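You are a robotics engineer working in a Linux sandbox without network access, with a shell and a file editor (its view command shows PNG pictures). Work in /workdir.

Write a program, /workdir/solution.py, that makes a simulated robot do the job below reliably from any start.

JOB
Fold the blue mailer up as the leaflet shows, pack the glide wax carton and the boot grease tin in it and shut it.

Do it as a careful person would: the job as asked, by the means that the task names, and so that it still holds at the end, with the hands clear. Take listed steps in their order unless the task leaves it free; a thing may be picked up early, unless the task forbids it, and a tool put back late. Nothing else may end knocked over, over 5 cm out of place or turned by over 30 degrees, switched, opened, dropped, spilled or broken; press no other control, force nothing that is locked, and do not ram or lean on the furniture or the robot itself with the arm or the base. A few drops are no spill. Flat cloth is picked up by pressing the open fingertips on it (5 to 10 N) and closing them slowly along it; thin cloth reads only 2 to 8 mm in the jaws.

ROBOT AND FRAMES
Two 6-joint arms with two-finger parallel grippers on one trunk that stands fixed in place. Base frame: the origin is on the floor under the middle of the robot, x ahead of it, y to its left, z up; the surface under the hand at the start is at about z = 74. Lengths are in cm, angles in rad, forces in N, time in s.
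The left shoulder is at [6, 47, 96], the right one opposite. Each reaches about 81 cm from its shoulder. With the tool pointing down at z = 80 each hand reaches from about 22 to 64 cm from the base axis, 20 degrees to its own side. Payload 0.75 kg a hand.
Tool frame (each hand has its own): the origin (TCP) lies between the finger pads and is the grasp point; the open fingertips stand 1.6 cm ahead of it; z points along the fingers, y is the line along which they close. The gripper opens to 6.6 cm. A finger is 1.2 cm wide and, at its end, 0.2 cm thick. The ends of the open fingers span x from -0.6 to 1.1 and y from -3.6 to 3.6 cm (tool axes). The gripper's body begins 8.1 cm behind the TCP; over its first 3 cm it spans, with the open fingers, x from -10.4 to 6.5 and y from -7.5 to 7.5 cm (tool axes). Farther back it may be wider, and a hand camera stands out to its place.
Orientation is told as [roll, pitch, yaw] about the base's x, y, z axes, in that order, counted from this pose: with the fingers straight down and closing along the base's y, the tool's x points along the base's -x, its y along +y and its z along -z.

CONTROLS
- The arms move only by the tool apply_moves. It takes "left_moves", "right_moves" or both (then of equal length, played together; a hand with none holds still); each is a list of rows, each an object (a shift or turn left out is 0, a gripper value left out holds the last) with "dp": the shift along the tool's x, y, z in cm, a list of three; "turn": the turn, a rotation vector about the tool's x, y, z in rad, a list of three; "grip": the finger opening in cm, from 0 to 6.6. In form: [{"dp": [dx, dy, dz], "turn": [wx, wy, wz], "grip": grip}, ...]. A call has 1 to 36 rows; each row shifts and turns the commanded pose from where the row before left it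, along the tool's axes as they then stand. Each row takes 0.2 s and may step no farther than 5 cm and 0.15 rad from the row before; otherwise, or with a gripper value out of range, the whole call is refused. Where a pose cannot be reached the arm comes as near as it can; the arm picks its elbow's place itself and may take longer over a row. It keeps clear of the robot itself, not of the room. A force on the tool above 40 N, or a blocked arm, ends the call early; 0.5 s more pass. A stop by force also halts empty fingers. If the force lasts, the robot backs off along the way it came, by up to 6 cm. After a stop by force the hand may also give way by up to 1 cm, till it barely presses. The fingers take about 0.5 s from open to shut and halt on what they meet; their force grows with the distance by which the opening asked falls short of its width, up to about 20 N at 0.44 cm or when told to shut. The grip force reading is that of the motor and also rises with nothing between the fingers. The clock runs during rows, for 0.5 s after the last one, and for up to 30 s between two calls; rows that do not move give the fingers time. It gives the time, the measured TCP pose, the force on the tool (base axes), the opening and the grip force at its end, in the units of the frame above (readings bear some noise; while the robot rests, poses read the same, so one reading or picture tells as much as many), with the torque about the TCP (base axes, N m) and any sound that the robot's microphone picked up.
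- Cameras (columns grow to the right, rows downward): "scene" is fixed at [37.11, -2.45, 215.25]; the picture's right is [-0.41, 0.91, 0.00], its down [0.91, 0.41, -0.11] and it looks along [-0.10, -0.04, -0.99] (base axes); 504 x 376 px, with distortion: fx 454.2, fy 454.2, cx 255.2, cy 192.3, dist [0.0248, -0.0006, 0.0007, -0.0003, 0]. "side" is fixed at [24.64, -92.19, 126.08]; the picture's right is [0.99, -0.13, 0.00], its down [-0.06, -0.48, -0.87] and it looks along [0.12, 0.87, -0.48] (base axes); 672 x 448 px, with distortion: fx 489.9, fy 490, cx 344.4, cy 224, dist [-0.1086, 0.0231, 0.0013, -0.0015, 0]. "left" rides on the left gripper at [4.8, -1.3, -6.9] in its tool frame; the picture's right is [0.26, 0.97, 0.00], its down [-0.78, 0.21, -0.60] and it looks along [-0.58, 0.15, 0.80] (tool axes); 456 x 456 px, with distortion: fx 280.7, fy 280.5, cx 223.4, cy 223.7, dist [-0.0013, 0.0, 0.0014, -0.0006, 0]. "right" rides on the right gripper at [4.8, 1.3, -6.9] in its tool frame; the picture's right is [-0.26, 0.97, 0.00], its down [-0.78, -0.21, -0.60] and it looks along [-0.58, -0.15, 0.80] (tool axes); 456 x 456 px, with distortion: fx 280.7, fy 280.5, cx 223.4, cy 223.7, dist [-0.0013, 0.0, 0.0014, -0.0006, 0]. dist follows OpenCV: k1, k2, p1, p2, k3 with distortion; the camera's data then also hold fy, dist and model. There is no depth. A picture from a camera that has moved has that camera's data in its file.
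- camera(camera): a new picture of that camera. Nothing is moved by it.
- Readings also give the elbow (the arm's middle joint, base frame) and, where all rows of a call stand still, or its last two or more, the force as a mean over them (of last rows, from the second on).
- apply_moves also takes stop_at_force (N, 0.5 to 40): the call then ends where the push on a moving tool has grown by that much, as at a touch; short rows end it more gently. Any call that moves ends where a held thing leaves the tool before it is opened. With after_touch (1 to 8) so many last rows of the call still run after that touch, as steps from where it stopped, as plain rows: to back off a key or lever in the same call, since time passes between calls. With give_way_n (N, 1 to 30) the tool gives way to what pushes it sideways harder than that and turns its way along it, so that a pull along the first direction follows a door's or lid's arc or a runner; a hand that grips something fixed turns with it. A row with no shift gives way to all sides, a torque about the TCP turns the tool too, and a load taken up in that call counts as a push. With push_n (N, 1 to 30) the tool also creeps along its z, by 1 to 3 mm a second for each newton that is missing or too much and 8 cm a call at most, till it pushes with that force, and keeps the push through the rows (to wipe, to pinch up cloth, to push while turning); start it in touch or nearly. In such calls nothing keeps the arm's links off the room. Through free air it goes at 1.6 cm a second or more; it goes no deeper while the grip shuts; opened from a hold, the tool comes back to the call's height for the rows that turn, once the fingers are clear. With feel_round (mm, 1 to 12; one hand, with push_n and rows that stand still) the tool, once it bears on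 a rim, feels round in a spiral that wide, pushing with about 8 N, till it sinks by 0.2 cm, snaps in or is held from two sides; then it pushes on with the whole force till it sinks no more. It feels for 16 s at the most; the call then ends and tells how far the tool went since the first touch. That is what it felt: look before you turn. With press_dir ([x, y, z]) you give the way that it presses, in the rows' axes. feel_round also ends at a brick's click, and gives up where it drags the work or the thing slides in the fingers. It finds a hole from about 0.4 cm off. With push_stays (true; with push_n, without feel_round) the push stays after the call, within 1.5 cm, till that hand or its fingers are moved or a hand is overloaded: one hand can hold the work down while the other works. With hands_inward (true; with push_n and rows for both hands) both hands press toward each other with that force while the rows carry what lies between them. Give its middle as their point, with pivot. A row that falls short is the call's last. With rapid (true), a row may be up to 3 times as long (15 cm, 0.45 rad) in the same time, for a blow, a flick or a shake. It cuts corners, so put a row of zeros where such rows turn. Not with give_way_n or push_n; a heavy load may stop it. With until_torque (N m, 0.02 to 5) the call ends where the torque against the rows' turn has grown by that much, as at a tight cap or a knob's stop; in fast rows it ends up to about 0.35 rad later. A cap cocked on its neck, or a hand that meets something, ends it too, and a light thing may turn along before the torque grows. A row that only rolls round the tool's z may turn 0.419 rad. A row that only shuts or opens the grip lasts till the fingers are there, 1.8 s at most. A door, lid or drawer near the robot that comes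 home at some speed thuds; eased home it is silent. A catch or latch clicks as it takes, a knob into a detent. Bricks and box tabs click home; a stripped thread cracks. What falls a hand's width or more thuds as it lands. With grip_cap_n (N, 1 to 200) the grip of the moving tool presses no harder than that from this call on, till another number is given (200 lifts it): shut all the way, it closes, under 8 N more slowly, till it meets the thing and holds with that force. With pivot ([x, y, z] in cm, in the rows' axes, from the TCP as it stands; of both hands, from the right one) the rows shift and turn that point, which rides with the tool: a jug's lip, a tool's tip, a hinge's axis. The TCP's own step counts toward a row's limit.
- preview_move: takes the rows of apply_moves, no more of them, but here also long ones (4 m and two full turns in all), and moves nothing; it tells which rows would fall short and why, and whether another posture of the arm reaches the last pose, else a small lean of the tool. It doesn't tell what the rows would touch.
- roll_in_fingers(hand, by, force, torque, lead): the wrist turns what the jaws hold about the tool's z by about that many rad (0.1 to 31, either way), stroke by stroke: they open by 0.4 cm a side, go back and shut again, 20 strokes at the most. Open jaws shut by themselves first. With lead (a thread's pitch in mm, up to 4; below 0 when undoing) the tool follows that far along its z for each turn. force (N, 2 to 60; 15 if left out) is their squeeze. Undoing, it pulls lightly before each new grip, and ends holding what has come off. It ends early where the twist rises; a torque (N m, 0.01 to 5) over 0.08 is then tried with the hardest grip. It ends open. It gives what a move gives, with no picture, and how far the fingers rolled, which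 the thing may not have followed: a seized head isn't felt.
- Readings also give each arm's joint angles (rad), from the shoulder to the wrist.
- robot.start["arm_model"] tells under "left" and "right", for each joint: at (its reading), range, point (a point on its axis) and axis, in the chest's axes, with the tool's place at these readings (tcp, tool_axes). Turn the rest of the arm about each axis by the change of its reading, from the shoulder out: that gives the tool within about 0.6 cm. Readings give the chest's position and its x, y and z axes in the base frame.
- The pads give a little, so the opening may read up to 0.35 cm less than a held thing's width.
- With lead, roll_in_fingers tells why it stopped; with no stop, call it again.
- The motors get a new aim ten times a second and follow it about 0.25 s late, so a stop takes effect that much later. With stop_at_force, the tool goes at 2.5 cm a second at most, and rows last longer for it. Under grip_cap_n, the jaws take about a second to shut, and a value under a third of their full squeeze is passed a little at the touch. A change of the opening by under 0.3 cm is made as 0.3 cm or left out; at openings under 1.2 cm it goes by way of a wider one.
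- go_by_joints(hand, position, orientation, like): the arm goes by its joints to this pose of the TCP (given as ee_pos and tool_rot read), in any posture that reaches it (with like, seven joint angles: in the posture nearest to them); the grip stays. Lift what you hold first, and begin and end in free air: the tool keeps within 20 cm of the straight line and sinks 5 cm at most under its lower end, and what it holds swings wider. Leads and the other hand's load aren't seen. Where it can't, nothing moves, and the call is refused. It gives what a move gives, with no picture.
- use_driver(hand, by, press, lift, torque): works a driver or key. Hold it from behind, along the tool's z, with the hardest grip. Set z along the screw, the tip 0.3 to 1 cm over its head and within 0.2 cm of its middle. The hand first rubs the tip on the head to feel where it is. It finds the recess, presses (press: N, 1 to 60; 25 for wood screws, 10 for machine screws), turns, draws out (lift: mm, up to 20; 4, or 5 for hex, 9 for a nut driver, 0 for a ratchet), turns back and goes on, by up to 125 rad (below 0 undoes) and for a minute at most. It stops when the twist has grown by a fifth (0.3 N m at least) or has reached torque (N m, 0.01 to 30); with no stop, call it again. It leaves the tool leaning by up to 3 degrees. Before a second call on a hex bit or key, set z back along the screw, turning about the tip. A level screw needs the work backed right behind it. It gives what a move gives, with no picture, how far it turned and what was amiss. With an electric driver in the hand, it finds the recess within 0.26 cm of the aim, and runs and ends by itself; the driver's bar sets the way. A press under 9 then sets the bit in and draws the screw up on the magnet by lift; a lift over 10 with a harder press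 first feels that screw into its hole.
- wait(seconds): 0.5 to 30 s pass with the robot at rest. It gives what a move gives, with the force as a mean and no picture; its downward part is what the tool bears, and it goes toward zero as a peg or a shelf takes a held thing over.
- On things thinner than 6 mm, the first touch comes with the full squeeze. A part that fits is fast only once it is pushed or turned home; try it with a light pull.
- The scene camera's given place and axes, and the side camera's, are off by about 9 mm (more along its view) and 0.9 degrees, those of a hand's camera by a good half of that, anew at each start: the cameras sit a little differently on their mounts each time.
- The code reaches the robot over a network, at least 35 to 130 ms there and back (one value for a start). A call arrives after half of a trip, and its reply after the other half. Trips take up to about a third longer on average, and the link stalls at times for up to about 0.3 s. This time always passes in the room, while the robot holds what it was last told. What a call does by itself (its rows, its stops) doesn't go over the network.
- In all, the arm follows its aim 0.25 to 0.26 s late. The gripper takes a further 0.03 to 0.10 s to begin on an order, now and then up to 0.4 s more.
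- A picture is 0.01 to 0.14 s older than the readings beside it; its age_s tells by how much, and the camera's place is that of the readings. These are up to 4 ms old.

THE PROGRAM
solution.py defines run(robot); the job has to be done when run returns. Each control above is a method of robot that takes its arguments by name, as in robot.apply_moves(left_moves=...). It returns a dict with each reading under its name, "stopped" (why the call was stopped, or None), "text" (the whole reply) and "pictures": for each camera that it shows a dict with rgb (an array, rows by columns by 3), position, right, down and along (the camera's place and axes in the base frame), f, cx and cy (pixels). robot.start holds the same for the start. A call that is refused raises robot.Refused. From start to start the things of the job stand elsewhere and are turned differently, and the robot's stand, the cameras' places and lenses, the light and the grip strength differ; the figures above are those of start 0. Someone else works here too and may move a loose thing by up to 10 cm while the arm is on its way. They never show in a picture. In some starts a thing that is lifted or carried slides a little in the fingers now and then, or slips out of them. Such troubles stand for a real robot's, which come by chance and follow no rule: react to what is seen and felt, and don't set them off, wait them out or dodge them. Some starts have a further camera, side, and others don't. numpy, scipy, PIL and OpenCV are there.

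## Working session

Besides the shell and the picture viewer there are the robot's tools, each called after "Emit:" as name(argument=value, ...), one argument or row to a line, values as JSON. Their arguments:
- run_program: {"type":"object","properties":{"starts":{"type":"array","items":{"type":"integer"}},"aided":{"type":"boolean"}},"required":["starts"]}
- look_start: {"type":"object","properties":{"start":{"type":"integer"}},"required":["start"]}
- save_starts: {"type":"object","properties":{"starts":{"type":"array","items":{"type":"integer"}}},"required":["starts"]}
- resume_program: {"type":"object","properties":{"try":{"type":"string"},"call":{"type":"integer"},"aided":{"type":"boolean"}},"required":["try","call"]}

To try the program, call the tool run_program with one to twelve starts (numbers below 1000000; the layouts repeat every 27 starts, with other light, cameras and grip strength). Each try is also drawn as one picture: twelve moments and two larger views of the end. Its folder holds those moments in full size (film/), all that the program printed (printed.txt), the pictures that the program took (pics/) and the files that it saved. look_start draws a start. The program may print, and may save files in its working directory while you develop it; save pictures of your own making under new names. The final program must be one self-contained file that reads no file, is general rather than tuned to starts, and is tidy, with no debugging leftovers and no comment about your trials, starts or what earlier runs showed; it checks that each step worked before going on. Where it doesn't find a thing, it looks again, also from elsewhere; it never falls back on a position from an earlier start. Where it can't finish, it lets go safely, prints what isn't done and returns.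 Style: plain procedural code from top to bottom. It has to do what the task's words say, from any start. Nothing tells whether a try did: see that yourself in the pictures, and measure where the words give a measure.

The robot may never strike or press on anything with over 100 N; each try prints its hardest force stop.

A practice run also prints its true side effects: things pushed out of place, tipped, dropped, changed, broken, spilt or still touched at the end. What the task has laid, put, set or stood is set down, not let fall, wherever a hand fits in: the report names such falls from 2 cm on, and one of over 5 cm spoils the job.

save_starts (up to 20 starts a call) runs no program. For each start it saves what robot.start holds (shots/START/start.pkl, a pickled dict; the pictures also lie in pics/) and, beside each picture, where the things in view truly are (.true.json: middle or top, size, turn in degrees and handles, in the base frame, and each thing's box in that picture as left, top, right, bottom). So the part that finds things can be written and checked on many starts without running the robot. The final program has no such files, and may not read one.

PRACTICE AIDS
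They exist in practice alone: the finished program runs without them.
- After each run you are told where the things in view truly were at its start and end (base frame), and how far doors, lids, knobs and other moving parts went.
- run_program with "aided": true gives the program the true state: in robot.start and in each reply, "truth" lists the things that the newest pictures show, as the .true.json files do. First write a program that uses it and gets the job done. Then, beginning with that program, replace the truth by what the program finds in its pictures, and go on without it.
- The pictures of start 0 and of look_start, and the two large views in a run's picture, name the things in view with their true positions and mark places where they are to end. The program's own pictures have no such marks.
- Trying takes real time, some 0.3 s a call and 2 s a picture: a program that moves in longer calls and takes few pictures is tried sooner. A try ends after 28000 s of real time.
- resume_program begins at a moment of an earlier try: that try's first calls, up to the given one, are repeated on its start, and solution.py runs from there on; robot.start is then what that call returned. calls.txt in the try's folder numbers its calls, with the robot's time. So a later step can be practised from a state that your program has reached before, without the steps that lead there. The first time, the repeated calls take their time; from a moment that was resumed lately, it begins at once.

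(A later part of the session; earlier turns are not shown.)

```bash
cd /workdir && cat src/e_moves.py src/e_things.py
```

```text
# ---------------------------------------------------------------- moves about the mailer

TIP = np.array([0.33, 0, 1.64])


def blank_axes():
    return turn([0, 0, S['place'][2]])


def to_world(point):
    return np.array([*S['place'][:2], TABLE]) + blank_axes() @ np.asarray(point, float)


def to_blank(point):
    return (point - to_world([0, 0, 0])) @ blank_axes()


def spot(name, u, v, z, **changed):
    """Where a point of a panel lies, with the creases as last seen but for those named."""
    return on_panel(name, u, v, z, dict(S['angles'], **changed))


def stance(h, point, lean=0, tilt=0, roll=0, grip=0, finger=0, deep=0, swing=0):
    """The tool's place, axes and opening that put a fingertip at a point of the blank's frame.

    The hand leans to its own side, tilts toward the front wall and is swung toward the lid. At roll 0
    the fingers close along v; finger is then 1 for the outer tip, -1 for the inner one, 0 for the
    point between them. deep lets the tip reach that far beyond the point.
    """
    s = SIDE[h]
    R = blank_axes() @ about(EZ, -s * swing) @ about(EY, -tilt) @ about(EX, -s * lean) @ DOWN @ about(EZ, s * roll)
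    return to_world(point) - R @ (TIP + [0, s * finger * grip / 2, -deep]), R, grip


def backed(stop, by):
    """A stop drawn back along the fingers."""
    return stop[0] - by * stop[1][:, 2], stop[1], stop[2]


def moved(stop, by):
    return stop[0] + blank_axes() @ np.asarray(by, float), stop[1], stop[2]


def here(h):
    return (*goal_pose(h), ARM[h]['grip'])


def fingertip(h, finger=0):
    """Where a fingertip is, in the blank's frame."""
    p, R = pose(h)
    return to_blank(p + R @ (TIP + [0, SIDE[h] * finger * S['now'][h + '_opening'] / 2, 0]))


def go(h, *stops, step=2.5, **options):
    return play({h: joint_path(h, stops, step)}, **options)


def shift(h, by, **options):
    """Move the tool by a vector of the blank's frame."""
    return go(h, moved(here(h), by), **options)


def set_grip(h, grip, cap=200):
    play({h: [(ARM[h]['goal'], grip)]}, rest=2 if cap == 200 else 8, grip_cap_n=cap)
    return S['now'][h + '_opening']


def pinch(h):
    """Shut the fingers; True if they hold card."""
    settle(h, 0.15)
    return 0.08 < set_grip(h, 0) < 0.7


def pause(seconds):
    take_reply(S['robot'].wait(seconds=seconds))


def sweep(first, last, step=10):
    return np.linspace(first, last, 2 + int(abs(last - first) / step))


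def travel(h, stop):
    """Go to a stop by the joints' shortest way; both ends lie in free air."""
    q0 = ARM[h]['goal']
    q1 = posture(h, stop[0], stop[1])
    n = 1 + int(np.max(np.abs(q1 - q0) / [0.06, 0.06, 0.07, 0.1, 0.1, 0.11]))
    return play({h: [(q0 + (q1 - q0) * i / n, stop[2]) for i in range(1, n + 1)]})


def posture(h, p, R):
    """Joint angles for a pose, with the wrist as little twisted as may be."""
    s, best = SIDE[h], None
    for twist in (0, 1.2, -1.2):
        for roll in (-2, 0, 2):
            q, miss = solve_arm(h, p, R, np.array([0.7, 0.4, 1.6, twist, 1.0, roll]))
            cost = 100 * miss + abs(q[3]) + 0.1 * abs(q[5]) + 3 * (q[4] < 0)
            if best is None or cost < best[0]:
                best = cost, q, miss
    if best[2] > 0.5:
        raise Trouble('the %s hand cannot reach %s' % (h, np.round(p, 1)))
    return best[1]


def stand_by(h, roll=0, grip=OPEN):
    travel(h, (np.array([33, SIDE[h] * 33, TABLE + 20]), DOWN @ about(EZ, SIDE[h] * roll), grip))


def nudge(h, stop, within=0.2):
    """Go to a stop against light resistance, by aiming beyond it; gives the stop that was aimed at."""
    aimed = stop
    for _ in range(3):
        go(h, aimed, step=0.4)
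        short = stop[0] - pose(h)[0]
        if np.linalg.norm(short) < within:
            break
        aimed = aimed[0] + np.clip(0.8 * short, -0.6, 0.6), stop[1], stop[2]
    return here(h)


def come(h, stop, back=7, step=1.2):
    """Go to a stop from behind, along the fingers."""
    near = backed(stop, back)
    travel(h, moved(near, [0, SIDE[h] * 2, max(0, TABLE + 13 - near[0][2])]))
    go(h, near)
    return go(h, stop, step=step)


def leave(h, back=7):
    """Take the pressure off a hand and draw it back along its fingers, and up."""
    ARM[h]['trim'][:] = 0
    go(h, (*pose(h), ARM[h]['grip']), step=0.6)
    near = backed(here(h), back)
    if not go(h, near, moved(near, [0, SIDE[h] * 2, max(0, TABLE + 13 - near[0][2])]), step=2):
        shift(h, [0, 0, 6])


def let_go(h, grip=2.5, back=6):
    go(h, (*pose(h), 0), step=0.5)
    set_grip(h, grip)
    leave(h, back)


def height(h):
    """How high the lowest corner of the fingertips is over the table."""
    p, R = pose(h)
    half = S['now'][h + '_opening'] / 2 + 0.2
    return min((p + R @ [x, y, 1.64])[2] for x in (-0.3, 1.1) for y in (-half, half)) - TABLE


def touch_down(h):
    """Lower the hand from just above the table until it stops."""
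    for _ in range(8):
        before = height(h)
        by = np.clip(before - 0.45, 0.25, 0.8)
        shift(h, [0, 0, -by], step=0.25)
        if before - height(h) < 0.4 * by and before < 0.8:
            return
    raise Trouble('the %s hand does not find the table' % h)


def pressed(h, stop, force):
    """A stop moved so that the soft arm presses down there with about this many N and does not skid."""
    reach = (stop[0] - ARM[h]['point'][0]) * [1, 1, 0]
    give = min(1, reach @ reach / 47 ** 2) / 10
    return stop[0] - (EZ + 0.85 * unit(reach)) * force * give, stop[1], stop[2]


def hold(h, u, d, force=18, lean=40, grip=5):
    """Pin the blank to the table with the sides of both fingertips, d cm to the hand's own side."""
    come(h, stance(h, [u, SIDE[h] * d, 1.5], lean, roll=90, grip=grip))
    touch_down(h)
    go(h, pressed(h, here(h), force - 6), step=0.5)


def swing_force(h, force):
    """Make the arm push inward about its first joint, the softest, with about this many N."""
    lever = np.linalg.norm((pose(h)[0] - ARM[h]['point'][0])[:2]) / 100
    ARM[h]['trim'][0] = force * lever / 82


def lift_edge(h, edge, inward, length, angle, force, **how):
    """Push an open fingertip against a flat panel's edge and drag the edge up by friction."""
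    inward = np.array(inward, float)
    come(h, stance(h, edge - 0.6 * inward + EZ, grip=OPEN, **how), back=4)
    touch_down(h)
    swing_force(h, force)
    play({h: [(ARM[h]['goal'], OPEN)]})
    shift(h, [0, 0, pose(h)[0][2] - goal_pose(h)[0][2] - 0.05], step=0.04); sh('ease', h, SIDE[h] * how['finger'])
    ARM[h]['goal'][0] = joints(h)[0]
    go(h, *[moved(here(h), length * (inward * (1 - np.cos(a)) + EZ * np.sin(a))) for a in np.radians(sweep(4, angle, 4))], step=0.15); sh('up', h, SIDE[h] * how['finger'])
    pause(3)
    swing_force(h, 0)
    shift(h, -2.5 * inward)


def carried(stop_at, place):
    """Stops, from part 0 to 1 of a movement, in which the blank also slides to a new place."""
    first, stops = S['place'], []
    for part in np.linspace(0, 1, 9)[1:]:
        S['place'] = first + part * (np.array(place) - first)
        stops.append(stop_at(part))
    return stops


def slide_to(h, place, force=0):
    """Slide the mailer over the table by what the hand holds, and then press it down there."""
    p, R = to_blank(pose(h)[0]), blank_axes().T @ goal_pose(h)[1]
    go(h, *carried(lambda part: pressed(h, (to_world(p), blank_axes() @ R, 0), min(force, 3)), place), step=1)
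    if force:
        go(h, pressed(h, (to_world(p), blank_axes() @ R, 0), force), step=0.5)


# ---------------------------------------------------------------- the carton and the tin

THINGS = {'left': dict(name='glide wax carton', size=(8.5, 4.2, 1.8), v=3.4),
          'right': dict(name='boot grease tin', size=(5.2, 5.2, 1.9), v=-2.9)}
HAND_CORNERS = np.array([[x, side * y, z] for side in (1, -1)
                         for x, y, z in [(-10.8, 2.1, -8.8), (-6, 2.1, -8.8), (-2.8, 7.5, -7.4), (2.8, 7.5, -7.4), (6.6, 2.5, -7)]])


def thing_hue(h, view):
    """Where a picture shows the carton's yellow or the tin's red."""
    blue, green = view['blue'], view['green']
    if h == 'left':
        yellow = green + 0.22 * blue - 0.06 * ramp(view['rgb'][..., 0], 240, 252)
        hue = ramp(yellow, -0.005, 0.03) * ramp(blue / 2 + green, 0.08, 0.02) * ramp(blue, -0.35, -0.5)
    else:
        hue = ramp(green, -0.1, -0.2) * ramp(blue, -0.25, -0.4)
    return hue * ramp(view['bright'], 3.4, 3.7)


def spot_thing(h, views, low, high):
    """The place between two corners, outside the box, where the thing's colour shows over the largest area, and that area."""
    grid = np.stack(np.meshgrid(*[np.arange(a, b, 0.25) for a, b in zip(low, high)], [TABLE + 1.9]), -1)[:, :, 0]
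    hue = np.max([sample(thing_hue(h, view), project(view, grid), 0) for view in views], axis=0)
    hue *= (np.abs(to_blank(grid)[..., :2]) > [6, 9.5]).any(-1)
    area = 2 * np.pi * 2.2 ** 2 * cv2.GaussianBlur(hue, (0, 0), 2.2 / 0.25, borderType=cv2.BORDER_CONSTANT)
    return grid.reshape(-1, 3)[area.argmax(), :2], area.max()


def fit_thing(h, views, at):
    """The place and turn at which the thing's outline takes in the most of its colour and the least wood."""
    length, width, high = THINGS[h]['size']
    rim = np.radians(np.arange(0, 360, 15))
    foot = np.c_[np.cos(rim), np.sin(rim)] if length == width else np.array([[1, 1], [1, -1], [-1, -1], [-1, 1]])
    corners = np.array([[a * length / 2, b * width / 2, z] for a, b in foot for z in (0, high)])
    worth = [thing_hue(h, view) * (0.8 + 1.2 * view['wood']) + 0.2 - 1.2 * view['wood'] for view in views]

    def score(x):
        total = 0
        for view, image in zip(views, worth):
            uv = project(view, corners @ turn([0, 0, x[2]]).T + [x[0], x[1], TABLE])
            mask = cv2.fillConvexPoly(np.zeros(image.shape, np.uint8), cv2.convexHull(np.int32(16 * uv)), 1, shift=4)
            total += image[mask > 0].sum()
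        return total
    yaws = [0.4] if length == width else np.arange(-1.5, 1.6, 0.2)
    x = max([np.r_[at + [a, b], yaw] for a in (-1, 0, 1) for b in (-1, 0, 1) for yaw in yaws], key=score)
    moves = np.vstack([np.zeros(3), np.eye(3), -np.eye(3)]) * [1, 1, 0.25 * (length != width)]
    for step in (0.6, 0.6, 0.6, 0.3, 0.3, 0.3, 0.15, 0.15, 0.15, 0.07, 0.07, 0.07):
        x = max(x + step * moves, key=score)
    return x[:2], x[2]


def see_thing(h, at):
    """The thing's place and turn, if the hand's camera has it in view near the given place."""
    views = [look(h)]
    at, area = spot_thing(h, views, at - 14, at + 14); dump('see', views=views, h=h, at=at, area=area)
    return fit_thing(h, views, at) if area > 3 else None


def find_thing(h):
    """Look over the table for the hand's thing, from one place after another."""
    s = SIDE[h]
    for x, d, yaw in ((30, 20, 40), (36, 40, 0), (30, 8, 10), (34, 30, -60), (32, 50, -90)):
        travel(h, (np.array([x, s * d, TABLE + 27]), DOWN @ about(EZ, -s * yaw), OPEN))
        views = [look(h), look('scene')]
        at, area = spot_thing(h, views, [18, s * 28 - 36], [68, s * 28 + 36]); dump('find', views=views, h=h, at=at, area=area)
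        if area > 4:
            return fit_thing(h, views, at)
    raise Trouble('the %s is not to be seen' % THINGS[h]['name'])


def on_thing(at, yaw, z, grip=0):
    """The hand astride a thing, tilted along its length, with the fingertips z over the table."""
    R = turn([0, 0, yaw]) @ about(EY, -S['tilt']) @ DOWN @ about(EZ, 180)
    return np.array([at[0], at[1], TABLE + z]) - R @ TIP, R, grip


def bearing(h, at):
    x, y = at[:2] - ARM[h]['point'][0, :2]
    return np.arctan2(y, x)


def twist_of(h, at, yaw):
    """How far the wrist is rolled from its stop, at which the bulky side of the hand faces the shoulder."""
    return SIDE[h] * (yaw - bearing(h, at)) % (2 * np.pi)


def grip_yaw(h, at, yaw):
    """The turn at which to take a thing, within the wrist's range and clear of the mailer, the leaflet and the robot."""
    R, t = placed(S['place'], S['angles'])
    mailer = np.einsum('nij,nj->ni', R[EDGE_OF], EDGE_AT) + t[EDGE_OF]

    def cost(yaw):
        p, R, _ = on_thing(at, yaw, 1)
        hand, twist = HAND_CORNERS @ R.T + p, twist_of(h, at, yaw)
        gap = np.linalg.norm(hand[:, None] - mailer, axis=2).min()
        beyond = max(0, hand[:, 0].max() - 55, 18 - hand[:, 0].min())
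        return 50 * (abs(twist - np.pi) > 2.84) + 3 * max(0, 4 - gap) + 0.7 * beyond + abs(twist - 1) / 2
    if h == 'right':
        return min(np.arange(0, 6.2, 0.2), key=cost)
    askew = [(yaw + half + off, 8 * abs(off)) for half in (0, np.pi) for off in (0, 0.17, -0.17, 0.34, -0.34)]
    return min(askew, key=lambda way: cost(way[0]) + way[1])[0]


def holds(h):
    return abs(S['now'][h + '_opening'] - THINGS[h]['size'][1]) < 0.8


def pick_up(h):
    """Find the hand's thing, take it and lift it just off the table; gives its place, the hand's turn and the fingertips' height."""
    for _ in range(4):
        at, yaw = find_thing(h)
        for _ in range(4):
            before, yaw = at, grip_yaw(h, at, yaw)
            travel(h, on_thing(at + [2 * np.cos(yaw), 2 * np.sin(yaw)], yaw, 9, OPEN))
            at, yaw = see_thing(h, at) or find_thing(h)
            if np.linalg.norm(at - before) < 2.5:
                break
        yaw = grip_yaw(h, at, yaw)
        travel(h, on_thing(at, yaw, 9, OPEN))
        travel(h, on_thing(at, yaw, 3.2, OPEN))
        settle(h)
        go(h, on_thing(at, yaw, 0.6, OPEN), step=0.6)
        settle(h, 0.2)
        low = fingertip(h)[2]
        set_grip(h, 0, 11); sh('picked', h)
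        if holds(h) and low < 1.3:
            shift(h, [0, 0, 1.3], step=0.7)
            return at, yaw, low
        set_grip(h, OPEN)
        shift(h, [0, 0, 10])
    raise Trouble('the %s cannot be picked up' % THINGS[h]['name'])


def carry(h, start, end, z):
    """Take a thing low over the table from one place and turn to another, rolling the wrist where there is room."""
    first, last = twist_of(h, *start), twist_of(h, *end)
    room = [[37, SIDE[h] * 34, twist] for twist in (first, last) if abs(last - first) > 0.6]
    marks = np.array([[*start[0][:2], first], *room, [*end[0][:2], last]])
    way = np.concatenate([np.linspace(a, b, 5)[1:] for a, b in zip(marks, marks[1:])])
    go(h, *[on_thing(x, bearing(h, x) + SIDE[h] * x[2], z) for x in way], step=2)


def put_down(h, at, yaw, z):
    """Set the held thing down and let it go; False if it had slipped out."""
    go(h, on_thing(at, yaw, z + 1.2), step=1.5)
    if holds(h):
        settle(h, 0.2)
        go(h, on_thing(at, yaw, z - 0.2), step=0.4); sh('down', h)
    held = holds(h)
    set_grip(h, min(OPEN, THINGS[h]['size'][1] + 1.2))
    shift(h, [0, 0, 3], step=0.8)
    return held


def in_the_way(h, points):
    """Which of these places are too near to the blank, as it lies and is lined up, or to the hands' work."""
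    near = points[:, 0] < 42
    outline = flat_outline()[0][::4]
    for part in np.linspace(0, 1, 7):
        x, y, yaw = S['place'] + part * (LINED_UP - S['place'])
        gap = np.linalg.norm(points[:, None] - (outline @ turn([0, 0, yaw]).T)[:, :2] - [x, y], axis=2).min(1)
        near |= gap < THINGS[h]['size'][0] / 2 + 2
    return near | (np.abs(points[:, 1]) < 29)


def set_aside(h):
    """Move the hand's thing to where it is clear of the folding."""
    S['tilt'] = 0
    for _ in range(4):
        at = find_thing(h)[0]
        if not in_the_way(h, at[None])[0]:
            return stand_by(h, 90)
        spots = np.array([[x, SIDE[h] * d] for x in np.arange(42, 51) for d in np.arange(28, 48)], float)
        free = np.abs(spots[:, 1] - S['place'][1]) < 52
        for margin in ([0, 0], [2, 0], [-2, 0], [0, -2 * SIDE[h]]):
            free &= ~in_the_way(h, spots + margin)
        to = spots[(np.linalg.norm(spots - at, axis=1) + 100 * ~free).argmin()]
        *start, low = pick_up(h)
        yaw = bearing(h, to) + SIDE[h] * 0.7
        carry(h, start, (to, yaw), low + 1.5)
        put_down(h, to, yaw, low)
        shift(h, [0, 0, 7])
    raise Trouble('the %s stays in the way' % THINGS[h]['name'])


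def lies_in_box(h):
    """Whether the hand's camera sees something other than card in the hand's half of the box."""
    view = look(h)
    floor = np.array([to_world([u, SIDE[h] * d, 2.2]) for u in np.arange(-4.5, 5.2, 0.5) for d in np.arange(0.5, 7.6, 0.5)])
    area = sample((1 - view['card']) * ramp(view['bright'], 3.7, 4.0), project(view, floor), 0).sum() / 4; dump('inbox', views=[view], h=h, at=[0, 0], area=area)
    return area > 7


def pack(h):
    s, thing = SIDE[h], THINGS[h]
    S['tilt'] = 16
    for _ in range(4):
        *start, low = pick_up(h)
        yaw, at, beside = S['place'][2], to_world([0.6, thing['v'], 0]), to_world([0.3, s * 15, 0])
        carry(h, start, (to_world([0.3, s * 26, 0]), yaw), low + 1.5)
        go(h, on_thing(beside, yaw, low + 1.4))
        if holds(h):
            go(h, on_thing(beside, yaw, low + 8.2), on_thing(at, yaw, low + 8.2), on_thing(at, yaw, low + 2), step=2)
            set_down = put_down(h, at, yaw, low + CARD)
            shift(h, [-2, 0, 6.5])
            set_grip(h, OPEN)
            seen = lies_in_box(h)
            shift(h, [0, s * 17, 1.5])
            if seen or set_down:
                return
        else:
            set_grip(h, OPEN)
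            shift(h, [0, s * 5, 10])
    raise Trouble('the %s is not packed' % thing['name'])
```

```bash
cd /workdir && cat src/f_steps.py
```

```text
# ---------------------------------------------------------------- walls and ears

LINED_UP = np.array([29.0, -2.5, 0.17])


def drag_point(h):
    """A point of the flat blank far out on the hand's side, over the table and within easy reach."""
    def cost(point):
        ends = np.array([place[:2] + (turn([0, 0, place[2]]) @ point)[:2] for place in (S['place'], LINED_UP)])
        reach = np.linalg.norm(ends - ARM[h]['point'][0, :2], axis=1)
        return np.maximum(0, np.r_[6 * (25 - ends[:, 0]), 33 - reach, 4 * (reach - 54)]).sum() - abs(point[1])
    spots = [(u, d) for u in (-4, 0, 4) for d in (13, 20.5)] + [(-8.5, 11.5), (8.5, 11.5), (17, 10.5)]
    return min([np.array([u, SIDE[h] * d, CARD]) for u, d in spots], key=cost)


def drag_blank(force):
    """With a fingertip of each hand on the blank, slide it toward its lined-up place; False if a tip stuck."""
    first, paths, ends = S['place'], {}, {}
    points = {h: drag_point(h) for h in HANDS}

    def on_blank(h, up=0):
        R = about(EX, -SIDE[h] * 10) @ DOWN
        return to_world(points[h] + EZ * up) - R @ TIP, R, 0
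    for h in HANDS:
        come(h, on_blank(h, 1.2))
        touch_down(h)
        points[h][2] = fingertip(h)[2]
    for h in HANDS:
        S['place'] = LINED_UP
        ends[h] = on_blank(h)[0]
        S['place'] = first
        push = force * (1 - 0.3 * unit(ends[h] - on_blank(h)[0]) @ unit(ends[h] - ARM[h]['point'][0]))
        go(h, pressed(h, on_blank(h), push), step=0.5)
        paths[h] = joint_path(h, carried(lambda part: pressed(h, on_blank(h), push), LINED_UP), 1.0)
    n = max(len(path) for path in paths.values())
    slid = play({h: [path[i * len(path) // n] for i in range(n)] for h, path in paths.items()}); sh('dragged', 'right'); sh('dragged', 'left')
    for _ in range(2):
        lag = {h: np.clip(ends[h] - pose(h)[0], -1.5, 1.5) * [1, 1, 0] for h in HANDS}
        slid = slid and play({h: joint_path(h, [(here(h)[0] + lag[h], here(h)[1], 0)], 0.5) for h in HANDS}); sh('lag', 'right'); sh('lag', 'left')
    for h in HANDS:
        leave(h)
    return slid


def lined_up(slack=1.0):
    off = S['place'] - LINED_UP
    return np.linalg.norm(off[:2]) < 2 * slack and abs(off[2]) < 0.1 * slack


def line_up():
    """Bring the flat blank to where both hands reach it well."""
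    force = 8
    for slack in (1, 1.1, 1.2, 1.4, 1.6, 1.8):
        if lined_up(slack):
            return
        force += 3 if drag_blank(force) else -3
        stand_by('left', 90)
        observe('right')
    if not lined_up(2.2):
        raise Trouble('the blank does not slide into place')


def bend_back_ear(h, top):
    s, name, wall = SIDE[h], h + ' back ear', S['angles']['back']

    def at(a, w=3.8):
        return stance(h, spot(name, 8.5, s * (9 + w), 0, **{name: a}), np.interp(a, [50, 90], [48, 30]), wall / 4, grip=3, finger=1)
    first = max(S['angles'][name] - 14, 7 if wall < 15 else -14)
    come(h, at(max(first, -7), 6.6), back=4)
    settle(h, 0.15)
    go(h, at(first), step=0.6); sh('under', h, s)
    go(h, *[at(a, np.interp(a, [60, 110], [3.8, 4.2])) for a in sweep(first, top)], step=0.6); sh('top', h, s)
    pause(9)
    go(h, *[at(a) for a in sweep(top, 60)], step=1)
    leave(h, 3)
    observe(h, {name: 86})


def fold_ear(h, name, bend):
    """Bend an ear well past square, and again if it springs back too far."""
    for top in (153, 162, 170):
        bend(top)
        if S['angles'][h + ' ' + name] > 81:
            return
    raise Trouble('the %s %s does not stay folded' % (h, name))


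def raise_first_ear(h):
    """With the other hand pinning the blank, lift the back ear off the table and fold it upright."""
    s, name = SIDE[h], h + ' back ear'
    hold(OTHER[h], 5, 3, 20)
    observe(h)
    for force in (12, 14, 10, 16, 12, 18):
        lift_edge(h, np.array([8.6, s * 14.2, 0]), [0, -s, 0], 5.2, 34, force, lean=5, finger=1)
        leave(h, 3)
        observe(h, {name: 10})
        if S['angles'][name] >= 5:
            fold_ear(h, 'back ear', lambda top: bend_back_ear(h, top))
            return leave(OTHER[h])
    raise Trouble('the back ear does not lift')


def on_back_ear(h, wall, grip=0, lead=-12, lift=0):
    """The hand on the upright back ear, as a handle for the back wall."""
    name = h + ' back ear'
    point = spot(name, 9.2, SIDE[h] * 12.4, CARD / 2, back=wall, rock=0, lift=lift, **{name: 90})
    return stance(h, point, 0, wall + lead, 0, grip, deep=2)


def take(h, stop_at, what, back=6):
    """Pinch card at the stop that stop_at gives; after a miss, look again."""
    for _ in range(3):
        come(h, stop_at(), back)
        if pinch(h):
            return
        let_go(h, 4, back)
        observe(h)
    raise Trouble('the %s hand cannot get hold of the %s' % (h, what))


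def raise_back_wall(h):
    """With the other hand pinning the bottom, give the back wall's crease its first bend, by the ear."""
    o = OTHER[h]
    for top in (64, 72, 80):
        hold(o, 0, 4, 16)
        observe(h)
        wall = S['angles']['back']
        take(h, lambda: on_back_ear(h, S['angles']['back'], 4.5), 'back ear', 7)
        go(h, *[on_back_ear(h, b) for b in sweep(wall + 5, top)], step=0.5); mm('wall', h)
        pause(3)
        go(h, *[on_back_ear(h, b) for b in sweep(top - 6, 32)], step=0.7); mm('down', h)
        leave(o)
        set_grip(h, 2.5)
        observe(o, dict(back=29))
        if S['angles']['back'] > 20:
            return
        leave(h)
    raise Trouble('the back wall does not lift')


def rock_blank(h):
    """Tip the blank over its back wall's crease, so that its front comes off the table."""
    wall = S['angles']['back']
    go(h, on_back_ear(h, wall, 2.5, -5), step=1)
    if not pinch(h):
        let_go(h, 4)
        observe(h)
        take(h, lambda: on_back_ear(h, S['angles']['back'], 4.5, -5), 'back ear')
    slide_to(h, [30, 0, 0])
    go(h, *[on_back_ear(h, b, lead=-5) for b in sweep(wall, 12)], step=0.7)
    go(h, *carried(lambda part: on_back_ear(h, 12 - 22 * part, lead=-5, lift=4 * part), [28.5, 0, 0]), step=0.7); mm('rocked', h)
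    observe(OTHER[h], dict(rock=wall + 10, lift=4))


def on_front_wall(h, wall, grip=0, lag=0, roll=90, **changed):
    """The hand on the front wall, its fingers square to it but for a lag."""
    point = spot('front', -11.2, SIDE[h] * 6, CARD / 2, front=wall, **changed)
    return stance(h, point, 12 if roll > 0 else 20, 90 - wall - dict(S['angles'], **changed).get('rock', 0) - lag, roll, grip, deep=1.64 if roll > 0 else 3)


def raise_front_wall(h):
    """Take the front wall over from the other hand's rocking, set the blank down and bend the wall well over."""
    o = OTHER[h]
    take(h, lambda: on_front_wall(h, 0, 5, 55 - S['angles']['rock']), 'front wall'); mm('pinched', h)
    rocked = S['angles']['rock']
    set_grip(o, 3)
    leave(o)
    stand_by(o, 90)
    S['angles'].update(rock=0, heel=0, lift=0)

    def lowered(part):
        stop = on_front_wall(h, 55 - rocked + (35 + rocked) * part, rock=rocked * (1 - part), lift=max(0, 4 - 12 * part))
        return pressed(h, stop, 5 * part ** 2)
    # While the lid's end still lies on the table, the blank is drawn back, lest it slip under the leaflet.
    go(h, *carried(lambda part: lowered(0.65 * part), [26.5, 0, 0]), step=0.6); mm('half', h)
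    go(h, *carried(lambda part: lowered(0.65 + 0.35 * part), [29, 0, 0]), step=0.6); mm('down', h); assume(F=110)
    go(h, *[pressed(h, on_front_wall(h, a), 6) for a in sweep(95, 137)], step=0.5); mm('over', h)
    pause(12)
    go(h, *[pressed(h, on_front_wall(h, a), (a - 80) / 11) for a in sweep(135, 87)], step=0.7); mm('back', h); assume(F=87)
    for _ in range(2):
        slide_to(h, [33.5, 0, -0.12], 8); mm('slid', h)
        observe(o, dict(front=86, back=25))
        if S['angles']['back'] > 10:
            return
        slide_to(h, [25.5, 0, 0])
    raise Trouble("the lid's end is caught")


def bend_front_ear(h, roll, top):
    name = h + ' front ear'

    def at(a, off=1.3):
        return stance(h, spot(name, -8.8, SIDE[h] * 13.1, CARD / 2 - off, **{name: a}), 22, 0, roll)
    first = S['angles'][name]
    come(h, at(first, 2.6), back=5)
    settle(h, 0.25)
    go(h, *[at(a) for a in sweep(first, top)], step=0.7); sh('ear', h)
    pause(13)
    go(h, *[at(a) for a in sweep(top - 5, 80)], step=1)
    leave(h, 5)
    observe(h, {name: 88})


def fix_front_wall(h):
    take(h, lambda: on_front_wall(h, S['angles']['front'], 3, roll=-90), 'front wall', 5)
    go(h, pressed(h, on_front_wall(h, 87, roll=-90), 9), step=0.5)


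def on_ear_end(h, wall, lead, grip=0):
    """The hand on the far end of the folded back ear."""
    name = h + ' back ear'
    point = spot(name, 8.7, SIDE[h] * 12.3, CARD / 2, back=wall, **{name: 90})
    return stance(h, point, 0, wall + lead, 180, grip)


def stand_back_wall(h):
    """Draw the back wall upright by its ear, in several pulls; the hand ends holding it there."""
    for pull in range(5):
        wall = S['angles']['back']
        lead, top = -16 - wall, min(88, wall + 49)
        take(h, lambda: on_ear_end(h, S['angles']['back'], lead, 4), 'back ear', 5)
        go(h, *[pressed(h, on_ear_end(h, b, lead), 2 + b / 20) for b in sweep(wall, top)], step=0.5); mm('wall', h)
        if top == 88:
            S['angles']['back'] = 88
            return
        pause(3 + 5 * pull)
        go(h, *[on_ear_end(h, b, lead) for b in sweep(top, 0.6 * top - 5)], step=0.7)
        let_go(h, 2.5, 5)
        observe(h, dict(back=0.6 * (top - 10)))
    raise Trouble('the back wall does not stand up')


def rolled(h, stop, angle):
    """A stop of the holding hand, with the mailer rolled up about the bottom's edge on that hand's side."""
    A, edge = about(blank_axes()[:, 0], -SIDE[h] * angle), to_world([0, SIDE[h] * 9.4, 0])
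    return edge + A @ (stop[0] - edge), A @ stop[1], stop[2]


def start_side(h, u=-3.5):
    """While the other hand tips the mailer, get a finger under the side and bend it up once."""
    s, o, name = SIDE[h], OTHER[h], h + ' outer'

    def at(a, grip=0):
        point = spot(h + ' inner', u, s * 19.9, 0 if grip else CARD / 2, **{name: a})
        R = about(blank_axes()[:, 0], -s * min(55, 90 - a)) @ stance(h, point, 0, np.interp(a, [56, 78], [-1, 11]))[1]
        return to_world(point + [0, 0, 0.8 * (a < 1)]) - R @ (TIP + [0, s * grip / 2, 0]), R, grip
    firm = here(o)
    level = (*pose(o), 0)
    for tip in (7, 9, 11):
        first = S['angles'][name] - 6 if S['angles'][name] > 10 else 0
        go(o, level, rolled(o, level, 0 if first else tip), step=0.3); sh('rolled', o)
        come(h, at(first, 5.5), back=6); sh('under', h, s)
        go(o, level, firm, step=0.3)
        go(h, *[at(a, 5.5) for a in sweep(first + 5, 30)], *[at(33, grip) for grip in (4.5, 3.5, 2.5, 1.5, 0)], step=0.6)
        held = 0.08 < set_grip(h, 0) < 0.7; sh('pinched', h)
        if held:
            go(h, *[at(a) for a in sweep(40, 88)], step=0.6); sh('up', h)
            pause(3)
            go(h, *[at(a) for a in sweep(85, 48)], step=0.8)
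        let_go(h, 2.5, 5)
        observe(h, {name: 44 * held})
        if S['angles'][name] > 30:
            return
    raise Trouble('the %s side does not lift' % h)


def on_side(h, lean=0, grip=0, z=1.1):
    """The fingers astride the rolled side wall, low down."""
    return stance(h, [-1.2, SIDE[h] * (9.5 if grip else 9.05), z], lean, 8, 180, grip, -1)


def on_inner_wall(angle, r):
    """Where a fingertip lies on a side's inner wall, r cm from its top, once that has turned by angle: (d, z)."""
    top, a = np.radians(min(angle, 90)), np.radians(angle)
    return (np.array([9.33, 6.45]) + 0.67 * np.array([-np.sin(top), np.cos(top)])
            + r * np.array([-np.sin(a), np.cos(a)]) + 0.2 * np.array([np.cos(a), np.sin(a)]))


def roll_side(h, u=-2.2):
    """Stand the side up and roll its inner wall over and down, to a finger's width from shut."""
    s, name = SIDE[h], h + ' outer'

    def on_edge(a):
        point = spot(h + ' inner', u, s * 22.45, 0, **{name: a, h + ' top': 0, h + ' inner': 0})
        return (*stance(h, point, np.interp(a, [45, 85], [14, 25]), 6, 180, 9, 1, 3)[:2], 6.5)

    def on_face(a, lean=25, tilt=6, swing=0, grip=6.5):
        d, z = on_inner_wall(a, 3.1)
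        return stance(h, [u, s * d, z], lean, tilt, 180, grip, 1, swing=swing)

    def astride(a):
        outer = np.array([9.5, np.interp(a, [120, 150], [3.2, 1.35])])
        span = on_inner_wall(a, np.interp(a, [118, 150], [3.1, 5])) - outer
        lean = np.degrees(np.arctan2(span[1], -span[0]))
        return stance(h, [np.interp(a, [120, 150], [u, -1.2]), s * 9.5, outer[1]], lean, 7, 180, np.linalg.norm(span), -1)
    first = S['angles'][name] - 12
    come(h, moved(on_edge(first), [0, s * 1.0, 0]), back=6)
    settle(h, 0.2)
    go(h, *[on_edge(a) for a in sweep(first, 85)], step=0.6); sh('upright', h, s); assume(**{h[0] + 'ow': 90})
    go(h, *[on_face(a, np.interp(a, [50, 100], [25, 14])) for a in sweep(10, 104)], step=0.5); sh('face', h, s); assume(**{h[0] + 'wt': 85, h[0] + 'iw': 15})
    if S['angles']['front'] < 88:
        swung = [on_face(106, 14, 6 - w / 6, -w) for w in sweep(10, 75)]
        go(h, *swung, step=0.6); sh('swung', h, s)
        go(h, *[on_face(108, 14, -6.5, -75, grip) for grip in np.arange(6, 3.7, -0.44)], step=0.3); sh('nudged', h, s); assume(F=90)
        go(h, on_face(120, 14, -6.5, -75, 3.8), step=0.3); sh('nudged', h, s)
        go(h, *[on_face(120, 14, -6.5, -75, grip) for grip in (4.7, 5.6, 6.5)], step=0.4)
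        go(h, *[on_face(120, 14, 6 - w / 6, -w) for w in sweep(70, 0)], step=0.6)
    else:
        go(h, on_face(112, 14), on_face(120, 14), step=0.4)
    sh('face', h, s); assume(**{h[0] + 'iw': 30})
    go(h, *[astride(a) for a in sweep(122, 152, 3)], step=0.4); sh('close', h, -s); assume(**{h[0] + 'iw': 90})
    pause(10)
    S['angles']['front'] = 89.5


def shut_side(h):
    """Squeeze the inner wall against the outer one."""
    s = SIDE[h]
    for lean in (-4, -8, 0, -6):
        nudge(h, on_side(h, lean, 3.3)); sh('low', h, -s)
        off = goal_pose(h)[0] - on_side(h, lean, 3.3)[0]
        stops = [on_side(h, lean * (grip - 0.9) / 2.4, grip) for grip in np.arange(3, 0.8, -0.3)]
        go(h, *[(p + off, R, grip) for p, R, grip in stops], step=0.3); sh('in', h, -s)
        if set_grip(h, 0) > 1.1:
            pause(10); sh('waited', h, -s)
        if S['now'][h + '_opening'] < 1.1:
            return
    raise Trouble('the %s inner wall does not shut' % h)


def press_tabs_home(h):
    """Push the inner wall down, by the friction of a light grip, until both its tabs have clicked."""
    for cap, z in ((11, 1.2), (8, 1.6), (15, 1.8), (20, 2.0), (12, 2.0), (16, 2.2), (20, 2.2)):
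        if S['clicks'] < 2:
            set_grip(h, 1.3)
            nudge(h, on_side(h, 0, 1.3, z), 0.3)
            set_grip(h, 0, cap); sh('cap%d' % cap, h)
        for force in range(16, 28 + int(1.3 * cap), 7):
            if S['clicks'] < 2 and fingertip(h)[2] > 0.5:
                go(h, pressed(h, on_side(h, z=fingertip(h)[2]), force), step=0.4); sh('press%d' % force, h)
        go(h, on_side(h, z=fingertip(h)[2]), step=0.4)
    if S['clicks'] < 2:
        raise Trouble("the %s inner wall's tabs do not click home" % h)
    set_grip(h, 1.8)
    nudge(h, on_side(h, 0, 1.8, 1.6))
    set_grip(h, 0); sh('firm', h)


def lock_side(h):
    observe(h)
    start_side(h)
    S['clicks'] = 0
    roll_side(h)
    shut_side(h)
    press_tabs_home(h)
    fix_angles({h + ' outer': 90, h + ' top': 81, h + ' inner': 98, h + ' front ear': 90, h + ' back ear': 90})
```

```bash
cd /workdir && cat src/g_lid.py src/h_run.py src/e_survey.py src/c_box.py
```

```text
# ---------------------------------------------------------------- the lid

def hold_lid(h):
    take(h, lambda: stance(h, spot('lid', 16.4, SIDE[h] * 6.8, CARD / 2), 75, 0, 90, 3.5), 'lid', 10)


def on_flap(h, angle, grip=0):
    return stance(h, spot('flap', 26.9, SIDE[h] * 5.2, CARD / 2, flap=angle), 82, angle, -90, grip)


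def bend_flap(h):
    """Bend the flap only so far that it keeps the spring with which it holds the lid shut."""
    take(h, lambda: on_flap(h, S['angles']['flap'], 4), 'flap', 7)
    go(h, *[on_flap(h, a) for a in sweep(S['angles']['flap'] + 5, 112)], step=0.5); sh('112', h)
    go(h, *[on_flap(h, a) for a in sweep(105, 58)], step=0.8); assume(T=58)
    let_go(h, 2.5, 6)
    observe(h, dict(flap=56))


def bend_wing(h):
    """Pinch the wing from its end and twist it, so that its stiff new crease does not turn the whole box."""
    name = h + ' wing'

    def at(a, grip=0):
        return stance(h, spot(name, 17.6, SIDE[h] * 11.4, CARD / 2, **{name: a}), 30, 0, 90, grip, swing=-a)
    take(h, lambda: at(S['angles'][name], 3.5), 'wing', 8)
    go(h, *[at(a) for a in sweep(S['angles'][name] + 5, 95, 5)], step=0.7); sh('twisted', h)
    go(h, *[at(a) for a in sweep(90, 45)], step=1.2); assume(**{h[0] + 'lw': 45})
    let_go(h, 2.5, 6)
    observe(h, {name: 46})


def on_wing(h, angle, off=0.0):
    """The hand's front finger on the back of the lid's wing, the other one clear behind the lid."""
    name = h + ' wing'
    tip = spot(name, 17.9, SIDE[h] * 12.2, -off - np.interp(angle, [0, 60], [0.6, 0]), **{name: angle})
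    lid = spot('lid', 20, 0, 0)[0]
    return stance(h, tip, 75, 0, 90, np.clip(lid + np.interp(angle, [130, 170], [0.9, 0.1]) - tip[0], 1.5, OPEN), -1)


def squeeze_wing(h):
    """Fold the wing flat on the lid and hold it there."""
    name = h + ' wing'
    for _ in range(4):
        if S['angles'][name] < 28:
            bend_wing(h)
        first = S['angles'][name]
        come(h, on_wing(h, first, 1.3), back=8)
        settle(h, 0.2)
        go(h, *[on_wing(h, a) for a in sweep(first, 168, 5)], step=0.5); sh('folded', h, -SIDE[h])
        if 0.45 < set_grip(h, 0) < 1.3:
            S['angles'][name] = 172
            return
        set_grip(h, 1.8)
        leave(h, 10)
        observe(h, {name: first})
    raise Trouble('the %s wing does not fold' % h)


def ease_off_wing(h):
    go(h, *[on_wing(h, a) for a in sweep(165, 95, 5)], step=0.6)
    S['angles'][h + ' wing'] = 103
    leave(h, 8)


def on_corner(h, lid, grip=0, flap=112):
    """The fingers astride the corner between the lid and its folded flap."""
    tips = spot('lid', 19.5, SIDE[h] * 2, 0, lid=lid), spot('flap', 26.3, SIDE[h] * 2, 0, lid=lid, flap=flap)
    return stance(h, np.mean(tips, 0), np.interp(lid, [0, 45], [30, 5]), lid - 90 + flap / 2, 90, grip)


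def on_lid(h, angle, tilt, grip):
    return stance(h, spot('lid', 19.7, SIDE[h] * 2, 0, lid=angle), 5, tilt, 90, grip, 1)


def tuck_flap(h):
    """Fold the flap under with the fingers, lower the lid until the flap is behind the front wall, and leave one finger on the lid."""
    first, flap = S['angles']['lid'], S['angles']['flap']

    def on_flap_back(a, off=0.0):
        return stance(h, spot('flap', 26.3, SIDE[h] * 2, -off, flap=a), np.interp(first, [0, 45], [30, 5]), first - 34, 90, np.interp(a, [60, 110], [5.4, 4.4]), -1)
    travel(h, moved(on_flap_back(flap, 3), [0, SIDE[h] * 16, 0]))
    go(h, on_flap_back(flap, 3), on_flap_back(flap, 1), step=1.2)
    settle(h, 0.2)
    go(h, *[on_flap_back(a) for a in sweep(flap, 108, 5)], step=0.4); sh('flap', h)
    set_grip(h, 0, 12); sh('corner', h)
    go(h, *[pressed(h, on_corner(h, a), 5) for a in sweep(first, 70, 4)], step=0.6); sh('lid70', h); assume(L=70)
    width = S['now'][h + '_opening']
    go(h, pressed(h, on_lid(h, 72, 36, width + 0.5), 5), pressed(h, on_lid(h, 75, 20, 4.6), 5), step=0.4, grip_cap_n=200); sh('rolled', h)


def press_lid(h, force):
    go(h, *[pressed(h, on_lid(h, a, 1.3 * (90 - a), 4.6), 5) for a in sweep(77, 90, 4)], step=0.3); sh('90', h)
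    go(h, pressed(h, on_lid(h, 90, 0, 4.6), force), step=0.3); sh('press', h)
    pause(30)
    leave(h)


def shut_lid(h):
    for force in (12, 15, 18, 18):
        if S['angles']['lid'] < 68:
            tuck_flap(h)
        else:
            come(h, on_lid(h, S['angles']['lid'] - 8, 17, 4.6))
        press_lid(h, force)
        pause(5)
        observe(h, dict(lid=91, flap=88))
        if S['angles']['lid'] > 84:
            return
    raise Trouble('the lid does not stay shut')


# ---------------------------------------------------------------- the job

def get_ready():
    for h in HANDS:
        stand_by(h, 90)
    if not any(survey() for _ in range(3)):
        raise Trouble('the cameras do not agree on where the blank is')


def clear_table():
    for h in HANDS:
        set_aside(h)
    observe('right')
    line_up()


def raise_walls():
    raise_first_ear('right'); save('ear')
    raise_back_wall('right')
    rock_blank('right')
    raise_front_wall('left')


def fold_ears():
    fold_ear('right', 'front ear', lambda top: bend_front_ear('right', 0, top))
    fix_front_wall('right')
    let_go('left')
    observe('left')
    fold_ear('left', 'front ear', lambda top: bend_front_ear('left', 0, top))
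    fold_ear('left', 'back ear', lambda top: bend_back_ear('left', top)); save('lbe')
    stand_back_wall('left')
    let_go('right')
    S['angles']['front'] = 81


def lock_sides():
    lock_side('right'); save('right')
    let_go('left')
    slide_to('right', [35, 0, 0.1], 8)
    lock_side('left')
    let_go('right', 2.5, 8)
    stand_by('right', 90)
    slide_to('left', [33, 0, 0.06])
    let_go('left', 2.5, 8)
    fix_angles(dict(front=90, back=90))
    observe('left')


def pack_things():
    for h in HANDS:
        pack(h)
        observe(h)


def fold_lid():
    hold_lid('right')
    slide_to('right', [32.5, 0, 0.08])
    observe('left')
    bend_flap('left')
    squeeze_wing('left')
    pause(5)
    let_go('right', 3.5, 10)
    observe('right')
    squeeze_wing('right')
    pause(12)
    for h in HANDS:
        ease_off_wing(h)
        stand_by(h, 90)
    observe('left', {'left wing': 103, 'right wing': 103})


def shut_mailer():
    shut_lid('left')
    stand_by('left', 90)


STEPS = [(get_ready, 'finding the blank'), (clear_table, 'lining the blank up'), (raise_walls, 'raising the front and back walls'),
         (fold_ears, 'folding the ears in'), (lock_sides, 'rolling the side walls'), (pack_things, 'packing the carton and the tin'),
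         (fold_lid, "folding the lid's wings and flap"), (shut_mailer, 'shutting the lid')]


def clear_hands():
    """Open both hands and take them away from the mailer."""
    for h in HANDS:
        try:
            take_over(h)
            set_grip(h, min(OPEN, S['now'][h + '_opening'] + 2))
            leave(h)
            stand_by(h, 90)
        except (Trouble, S['robot'].Refused) as why:
            print('The %s hand is not clear: %s.' % (h, why))


def run(robot):
    set_up(robot)
    for i, (step, _) in enumerate(STEPS):
        try:
            step()
        except (Trouble, robot.Refused) as why:
            clear_hands()
            print('Stopped, as %s. Not done: %s.' % (why, '; '.join(what for _, what in STEPS[i:])))
            return
    print('The mailer is folded, packed and shut.')


# ---------------------------------------------------------------- looking about

# Hand poses for the calibration: ahead, to the side, height, lean, tilt and roll.
SURVEY = [(1, 27, 19, 10, 0, 90), (0, 16, 22, 10, 0, 10), (-4, 18, 14, 45, 0, 0), (-3, 8, 12, 25, -10, 30),
          (4, 12, 13, 35, -15, 70), (0, 20, 12, 20, 0, 95), (-4, 6, 16, 20, 10, 60), (-5, 4, 15, 10, 20, 160),
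          (-3, 20, 17, 0, 25, 120), (3, 16, 17, 65, 0, -60), (-2, 18, 14, 0, -10, 45)]


def find_blank():
    """Roughly where the flat blank lies, by the scene camera or else by a hand's."""
    for name in ('scene', 'left', 'right'):
        views = [look(name)]
        place = search_place(views, np.array([32.0, 0, 0]), FLAT, (22, 1.2), 2)
        place = search_place(views, place, FLAT, (3, 0.2), 1)
        if fit_flat(views[0], place)[3] > 70:
            return place
    raise Trouble('the blank is not to be seen')


def survey():
    """Calibrate both arms and all cameras by looking at the flat blank from many poses; False if the views disagree."""
    S['scene'] = np.zeros(6)
    place, sights, mounts = find_blank(), [], {}
    for h in HANDS:
        S['place'], views, errors = np.r_[np.clip(place[:2], [30, -7], [35, 7]), 0], [], []
        for u, d, z, lean, tilt, roll in SURVEY:
            travel(h, stance(h, [u, SIDE[h] * d, z - TIP[2]], lean, tilt, roll, OPEN))
            views.append(look(h))
            errors.append(joints(h) - ARM[h]['goal'])
        ARM[h]['sag'] += np.median(errors, axis=0)
        stand_by(h, 90)
        sights += filter(None, [sight_of(h, view, place) for view in views])
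        mount, info = fit_mount(h, views)
        mounts[h] = mount, whitener(info, [0.06] * 3 + [0.002] * 3)
    S['place'], agreeing = calibrate(sights, mounts, place); log('cal', rr(place, 2), len(sights), len(agreeing), rr(S['place'], 3))
    if min(agreeing.count(h) for h in HANDS) < 8 or np.linalg.norm(find_blank() - place) > 2.5:
        for h in HANDS:
            ARM[h]['cal'][:] = 0
        return False
    view = look('scene'); dump('surveyed', views=[view])
    S['scene'], _, _, count = fit_flat(view, S['place'], tilt=0.016); log('scene', rr(S['scene'], 3), count)
    return True


def observe(h, expected={}):
    """Look at the mailer with a free hand and the scene camera, and note its place and the angles of its creases."""
    s, angles = SIDE[h], dict(S['angles'], **expected)
    lean = 10 if min(angles['left top'], angles['right top']) < 45 else 22
    for ahead, out, up in ((0, 27, 19), (-4, 24, 24), (3, 30, 22)):
        at = np.array([S['place'][0] + ahead, S['place'][1] + s * out, TABLE + up])
        travel(h, (at, about(EX, -s * lean) @ DOWN @ about(EZ, s * 90), OPEN))
        views = [look(h), look('scene')]
        span = (12, 0.7) if ahead or angles == FLAT else (3, 0.2)
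        place, found = fit_mailer(views, S['place'], angles, expected, span)
        seen, missed = agreement(views, place, found); observed(h, views, angles, expected, place, found, seen, missed)
        if seen > 120 and missed < 0.45 * seen:
            tilts = () if 'rock' in expected else ('rock', 'heel', 'lift')
            S['place'] = place
            S['angles'] = {name: 0.0 if name in tilts or max(abs(a), abs(angles[name])) < 3 else a for name, a in found.items()}
            return
        expected = {name: a for name, a in angles.items() if name in expected or abs(a) > 5 and name not in S['fixed']}
    raise Trouble('the mailer does not look as it should')


def fix_angles(angles):
    """Note the angles of creases that can no longer move, and that are mostly hidden."""
    S['angles'].update(angles)
    S['fixed'].update(angles)


# ---------------------------------------------------------------- the mailer

# The blank's own axes: u toward the lid, v to the left, z up, from the middle of its bottom.
CARD = 0.3


def panel_table():
    """Each panel's parent, a point on its crease, the way it points when flat, and its flat outline."""
    def both(half):
        return half + [(u, -v) for u, v in half[::-1]]
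    table = {'base': (None, (0, 0), (1, 0), both([(-5.65, 9.33), (5.65, 9.33)])),
             'front': ('base', (-5.65, 0), (-1, 0), both([(-11.95, 9), (-5.65, 9)])),
             'back': ('base', (5.65, 0), (1, 0), both([(5.65, 9), (11.94, 9)])),
             'lid': ('back', (11.94, 0), (1, 0), both([(11.94, 8.2), (22.9, 8.2)])),
             'flap': ('lid', (22.9, 0), (1, 0), both([(22.9, 7.7), (26.5, 7.7), (27.9, 7.1), (28.5, 5.7)]))}
    ear = [(6.0, 9), (6.0, 14.2), (10.3, 14.2), (11.65, 11.9), (11.65, 9)]
    wing = [(12.1, 8.2), (12.6, 9.8), (13.8, 11.2), (15.3, 12.4), (17, 13.55), (20.4, 13.55), (22.2, 8.2)]
    for h, s in SIDE.items():
        for name, parent, outline in [('front ear', 'front', [(-u, v) for u, v in ear[::-1]]),
                                      ('back ear', 'back', ear), ('wing', 'lid', wing),
                                      ('outer', 'base', [(-5.7, 9.33), (-5.7, 15.63), (5.7, 15.63), (5.7, 9.33)]),
                                      ('top', h + ' outer', [(-5.7, 15.63), (-5.7, 16.3), (5.7, 16.3), (5.7, 15.63)]),
                                      ('inner', h + ' top', [(-5.4, 16.3), (-5.15, 22.45), (5.15, 22.45), (5.4, 16.3)])]:
            table[h + ' ' + name] = (parent, (0, s * outline[0][1]), (0, s), [(u, s * v) for u, v in outline][::s])
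    return table


PANELS = panel_table()
FLAT = dict.fromkeys([*list(PANELS)[1:], 'rock', 'heel', 'lift'], 0.0)


def panel_poses(angles):
    """For each panel the turn and shift that take its flat place to its folded one."""
    A, c = about(EX, angles['heel']) @ about(EY, angles['rock']), np.array([5.65, 0, CARD / 2])
    poses = {'base': (A, c - A @ c + EZ * angles['lift'])}
    for name, (parent, point, way, _) in list(PANELS.items())[1:]:
        R, t = poses[parent]
        A, c = about([way[1], -way[0], 0], angles[name]), np.array([*point, CARD / 2])
        poses[name] = R @ A, R @ (c - A @ c) + t
    return poses


def on_panel(name, u, v, z, angles):
    """Where a point of the flat blank comes to lie."""
    R, t = panel_poses(angles)[name]
    return R @ [u, v, z] + t
```

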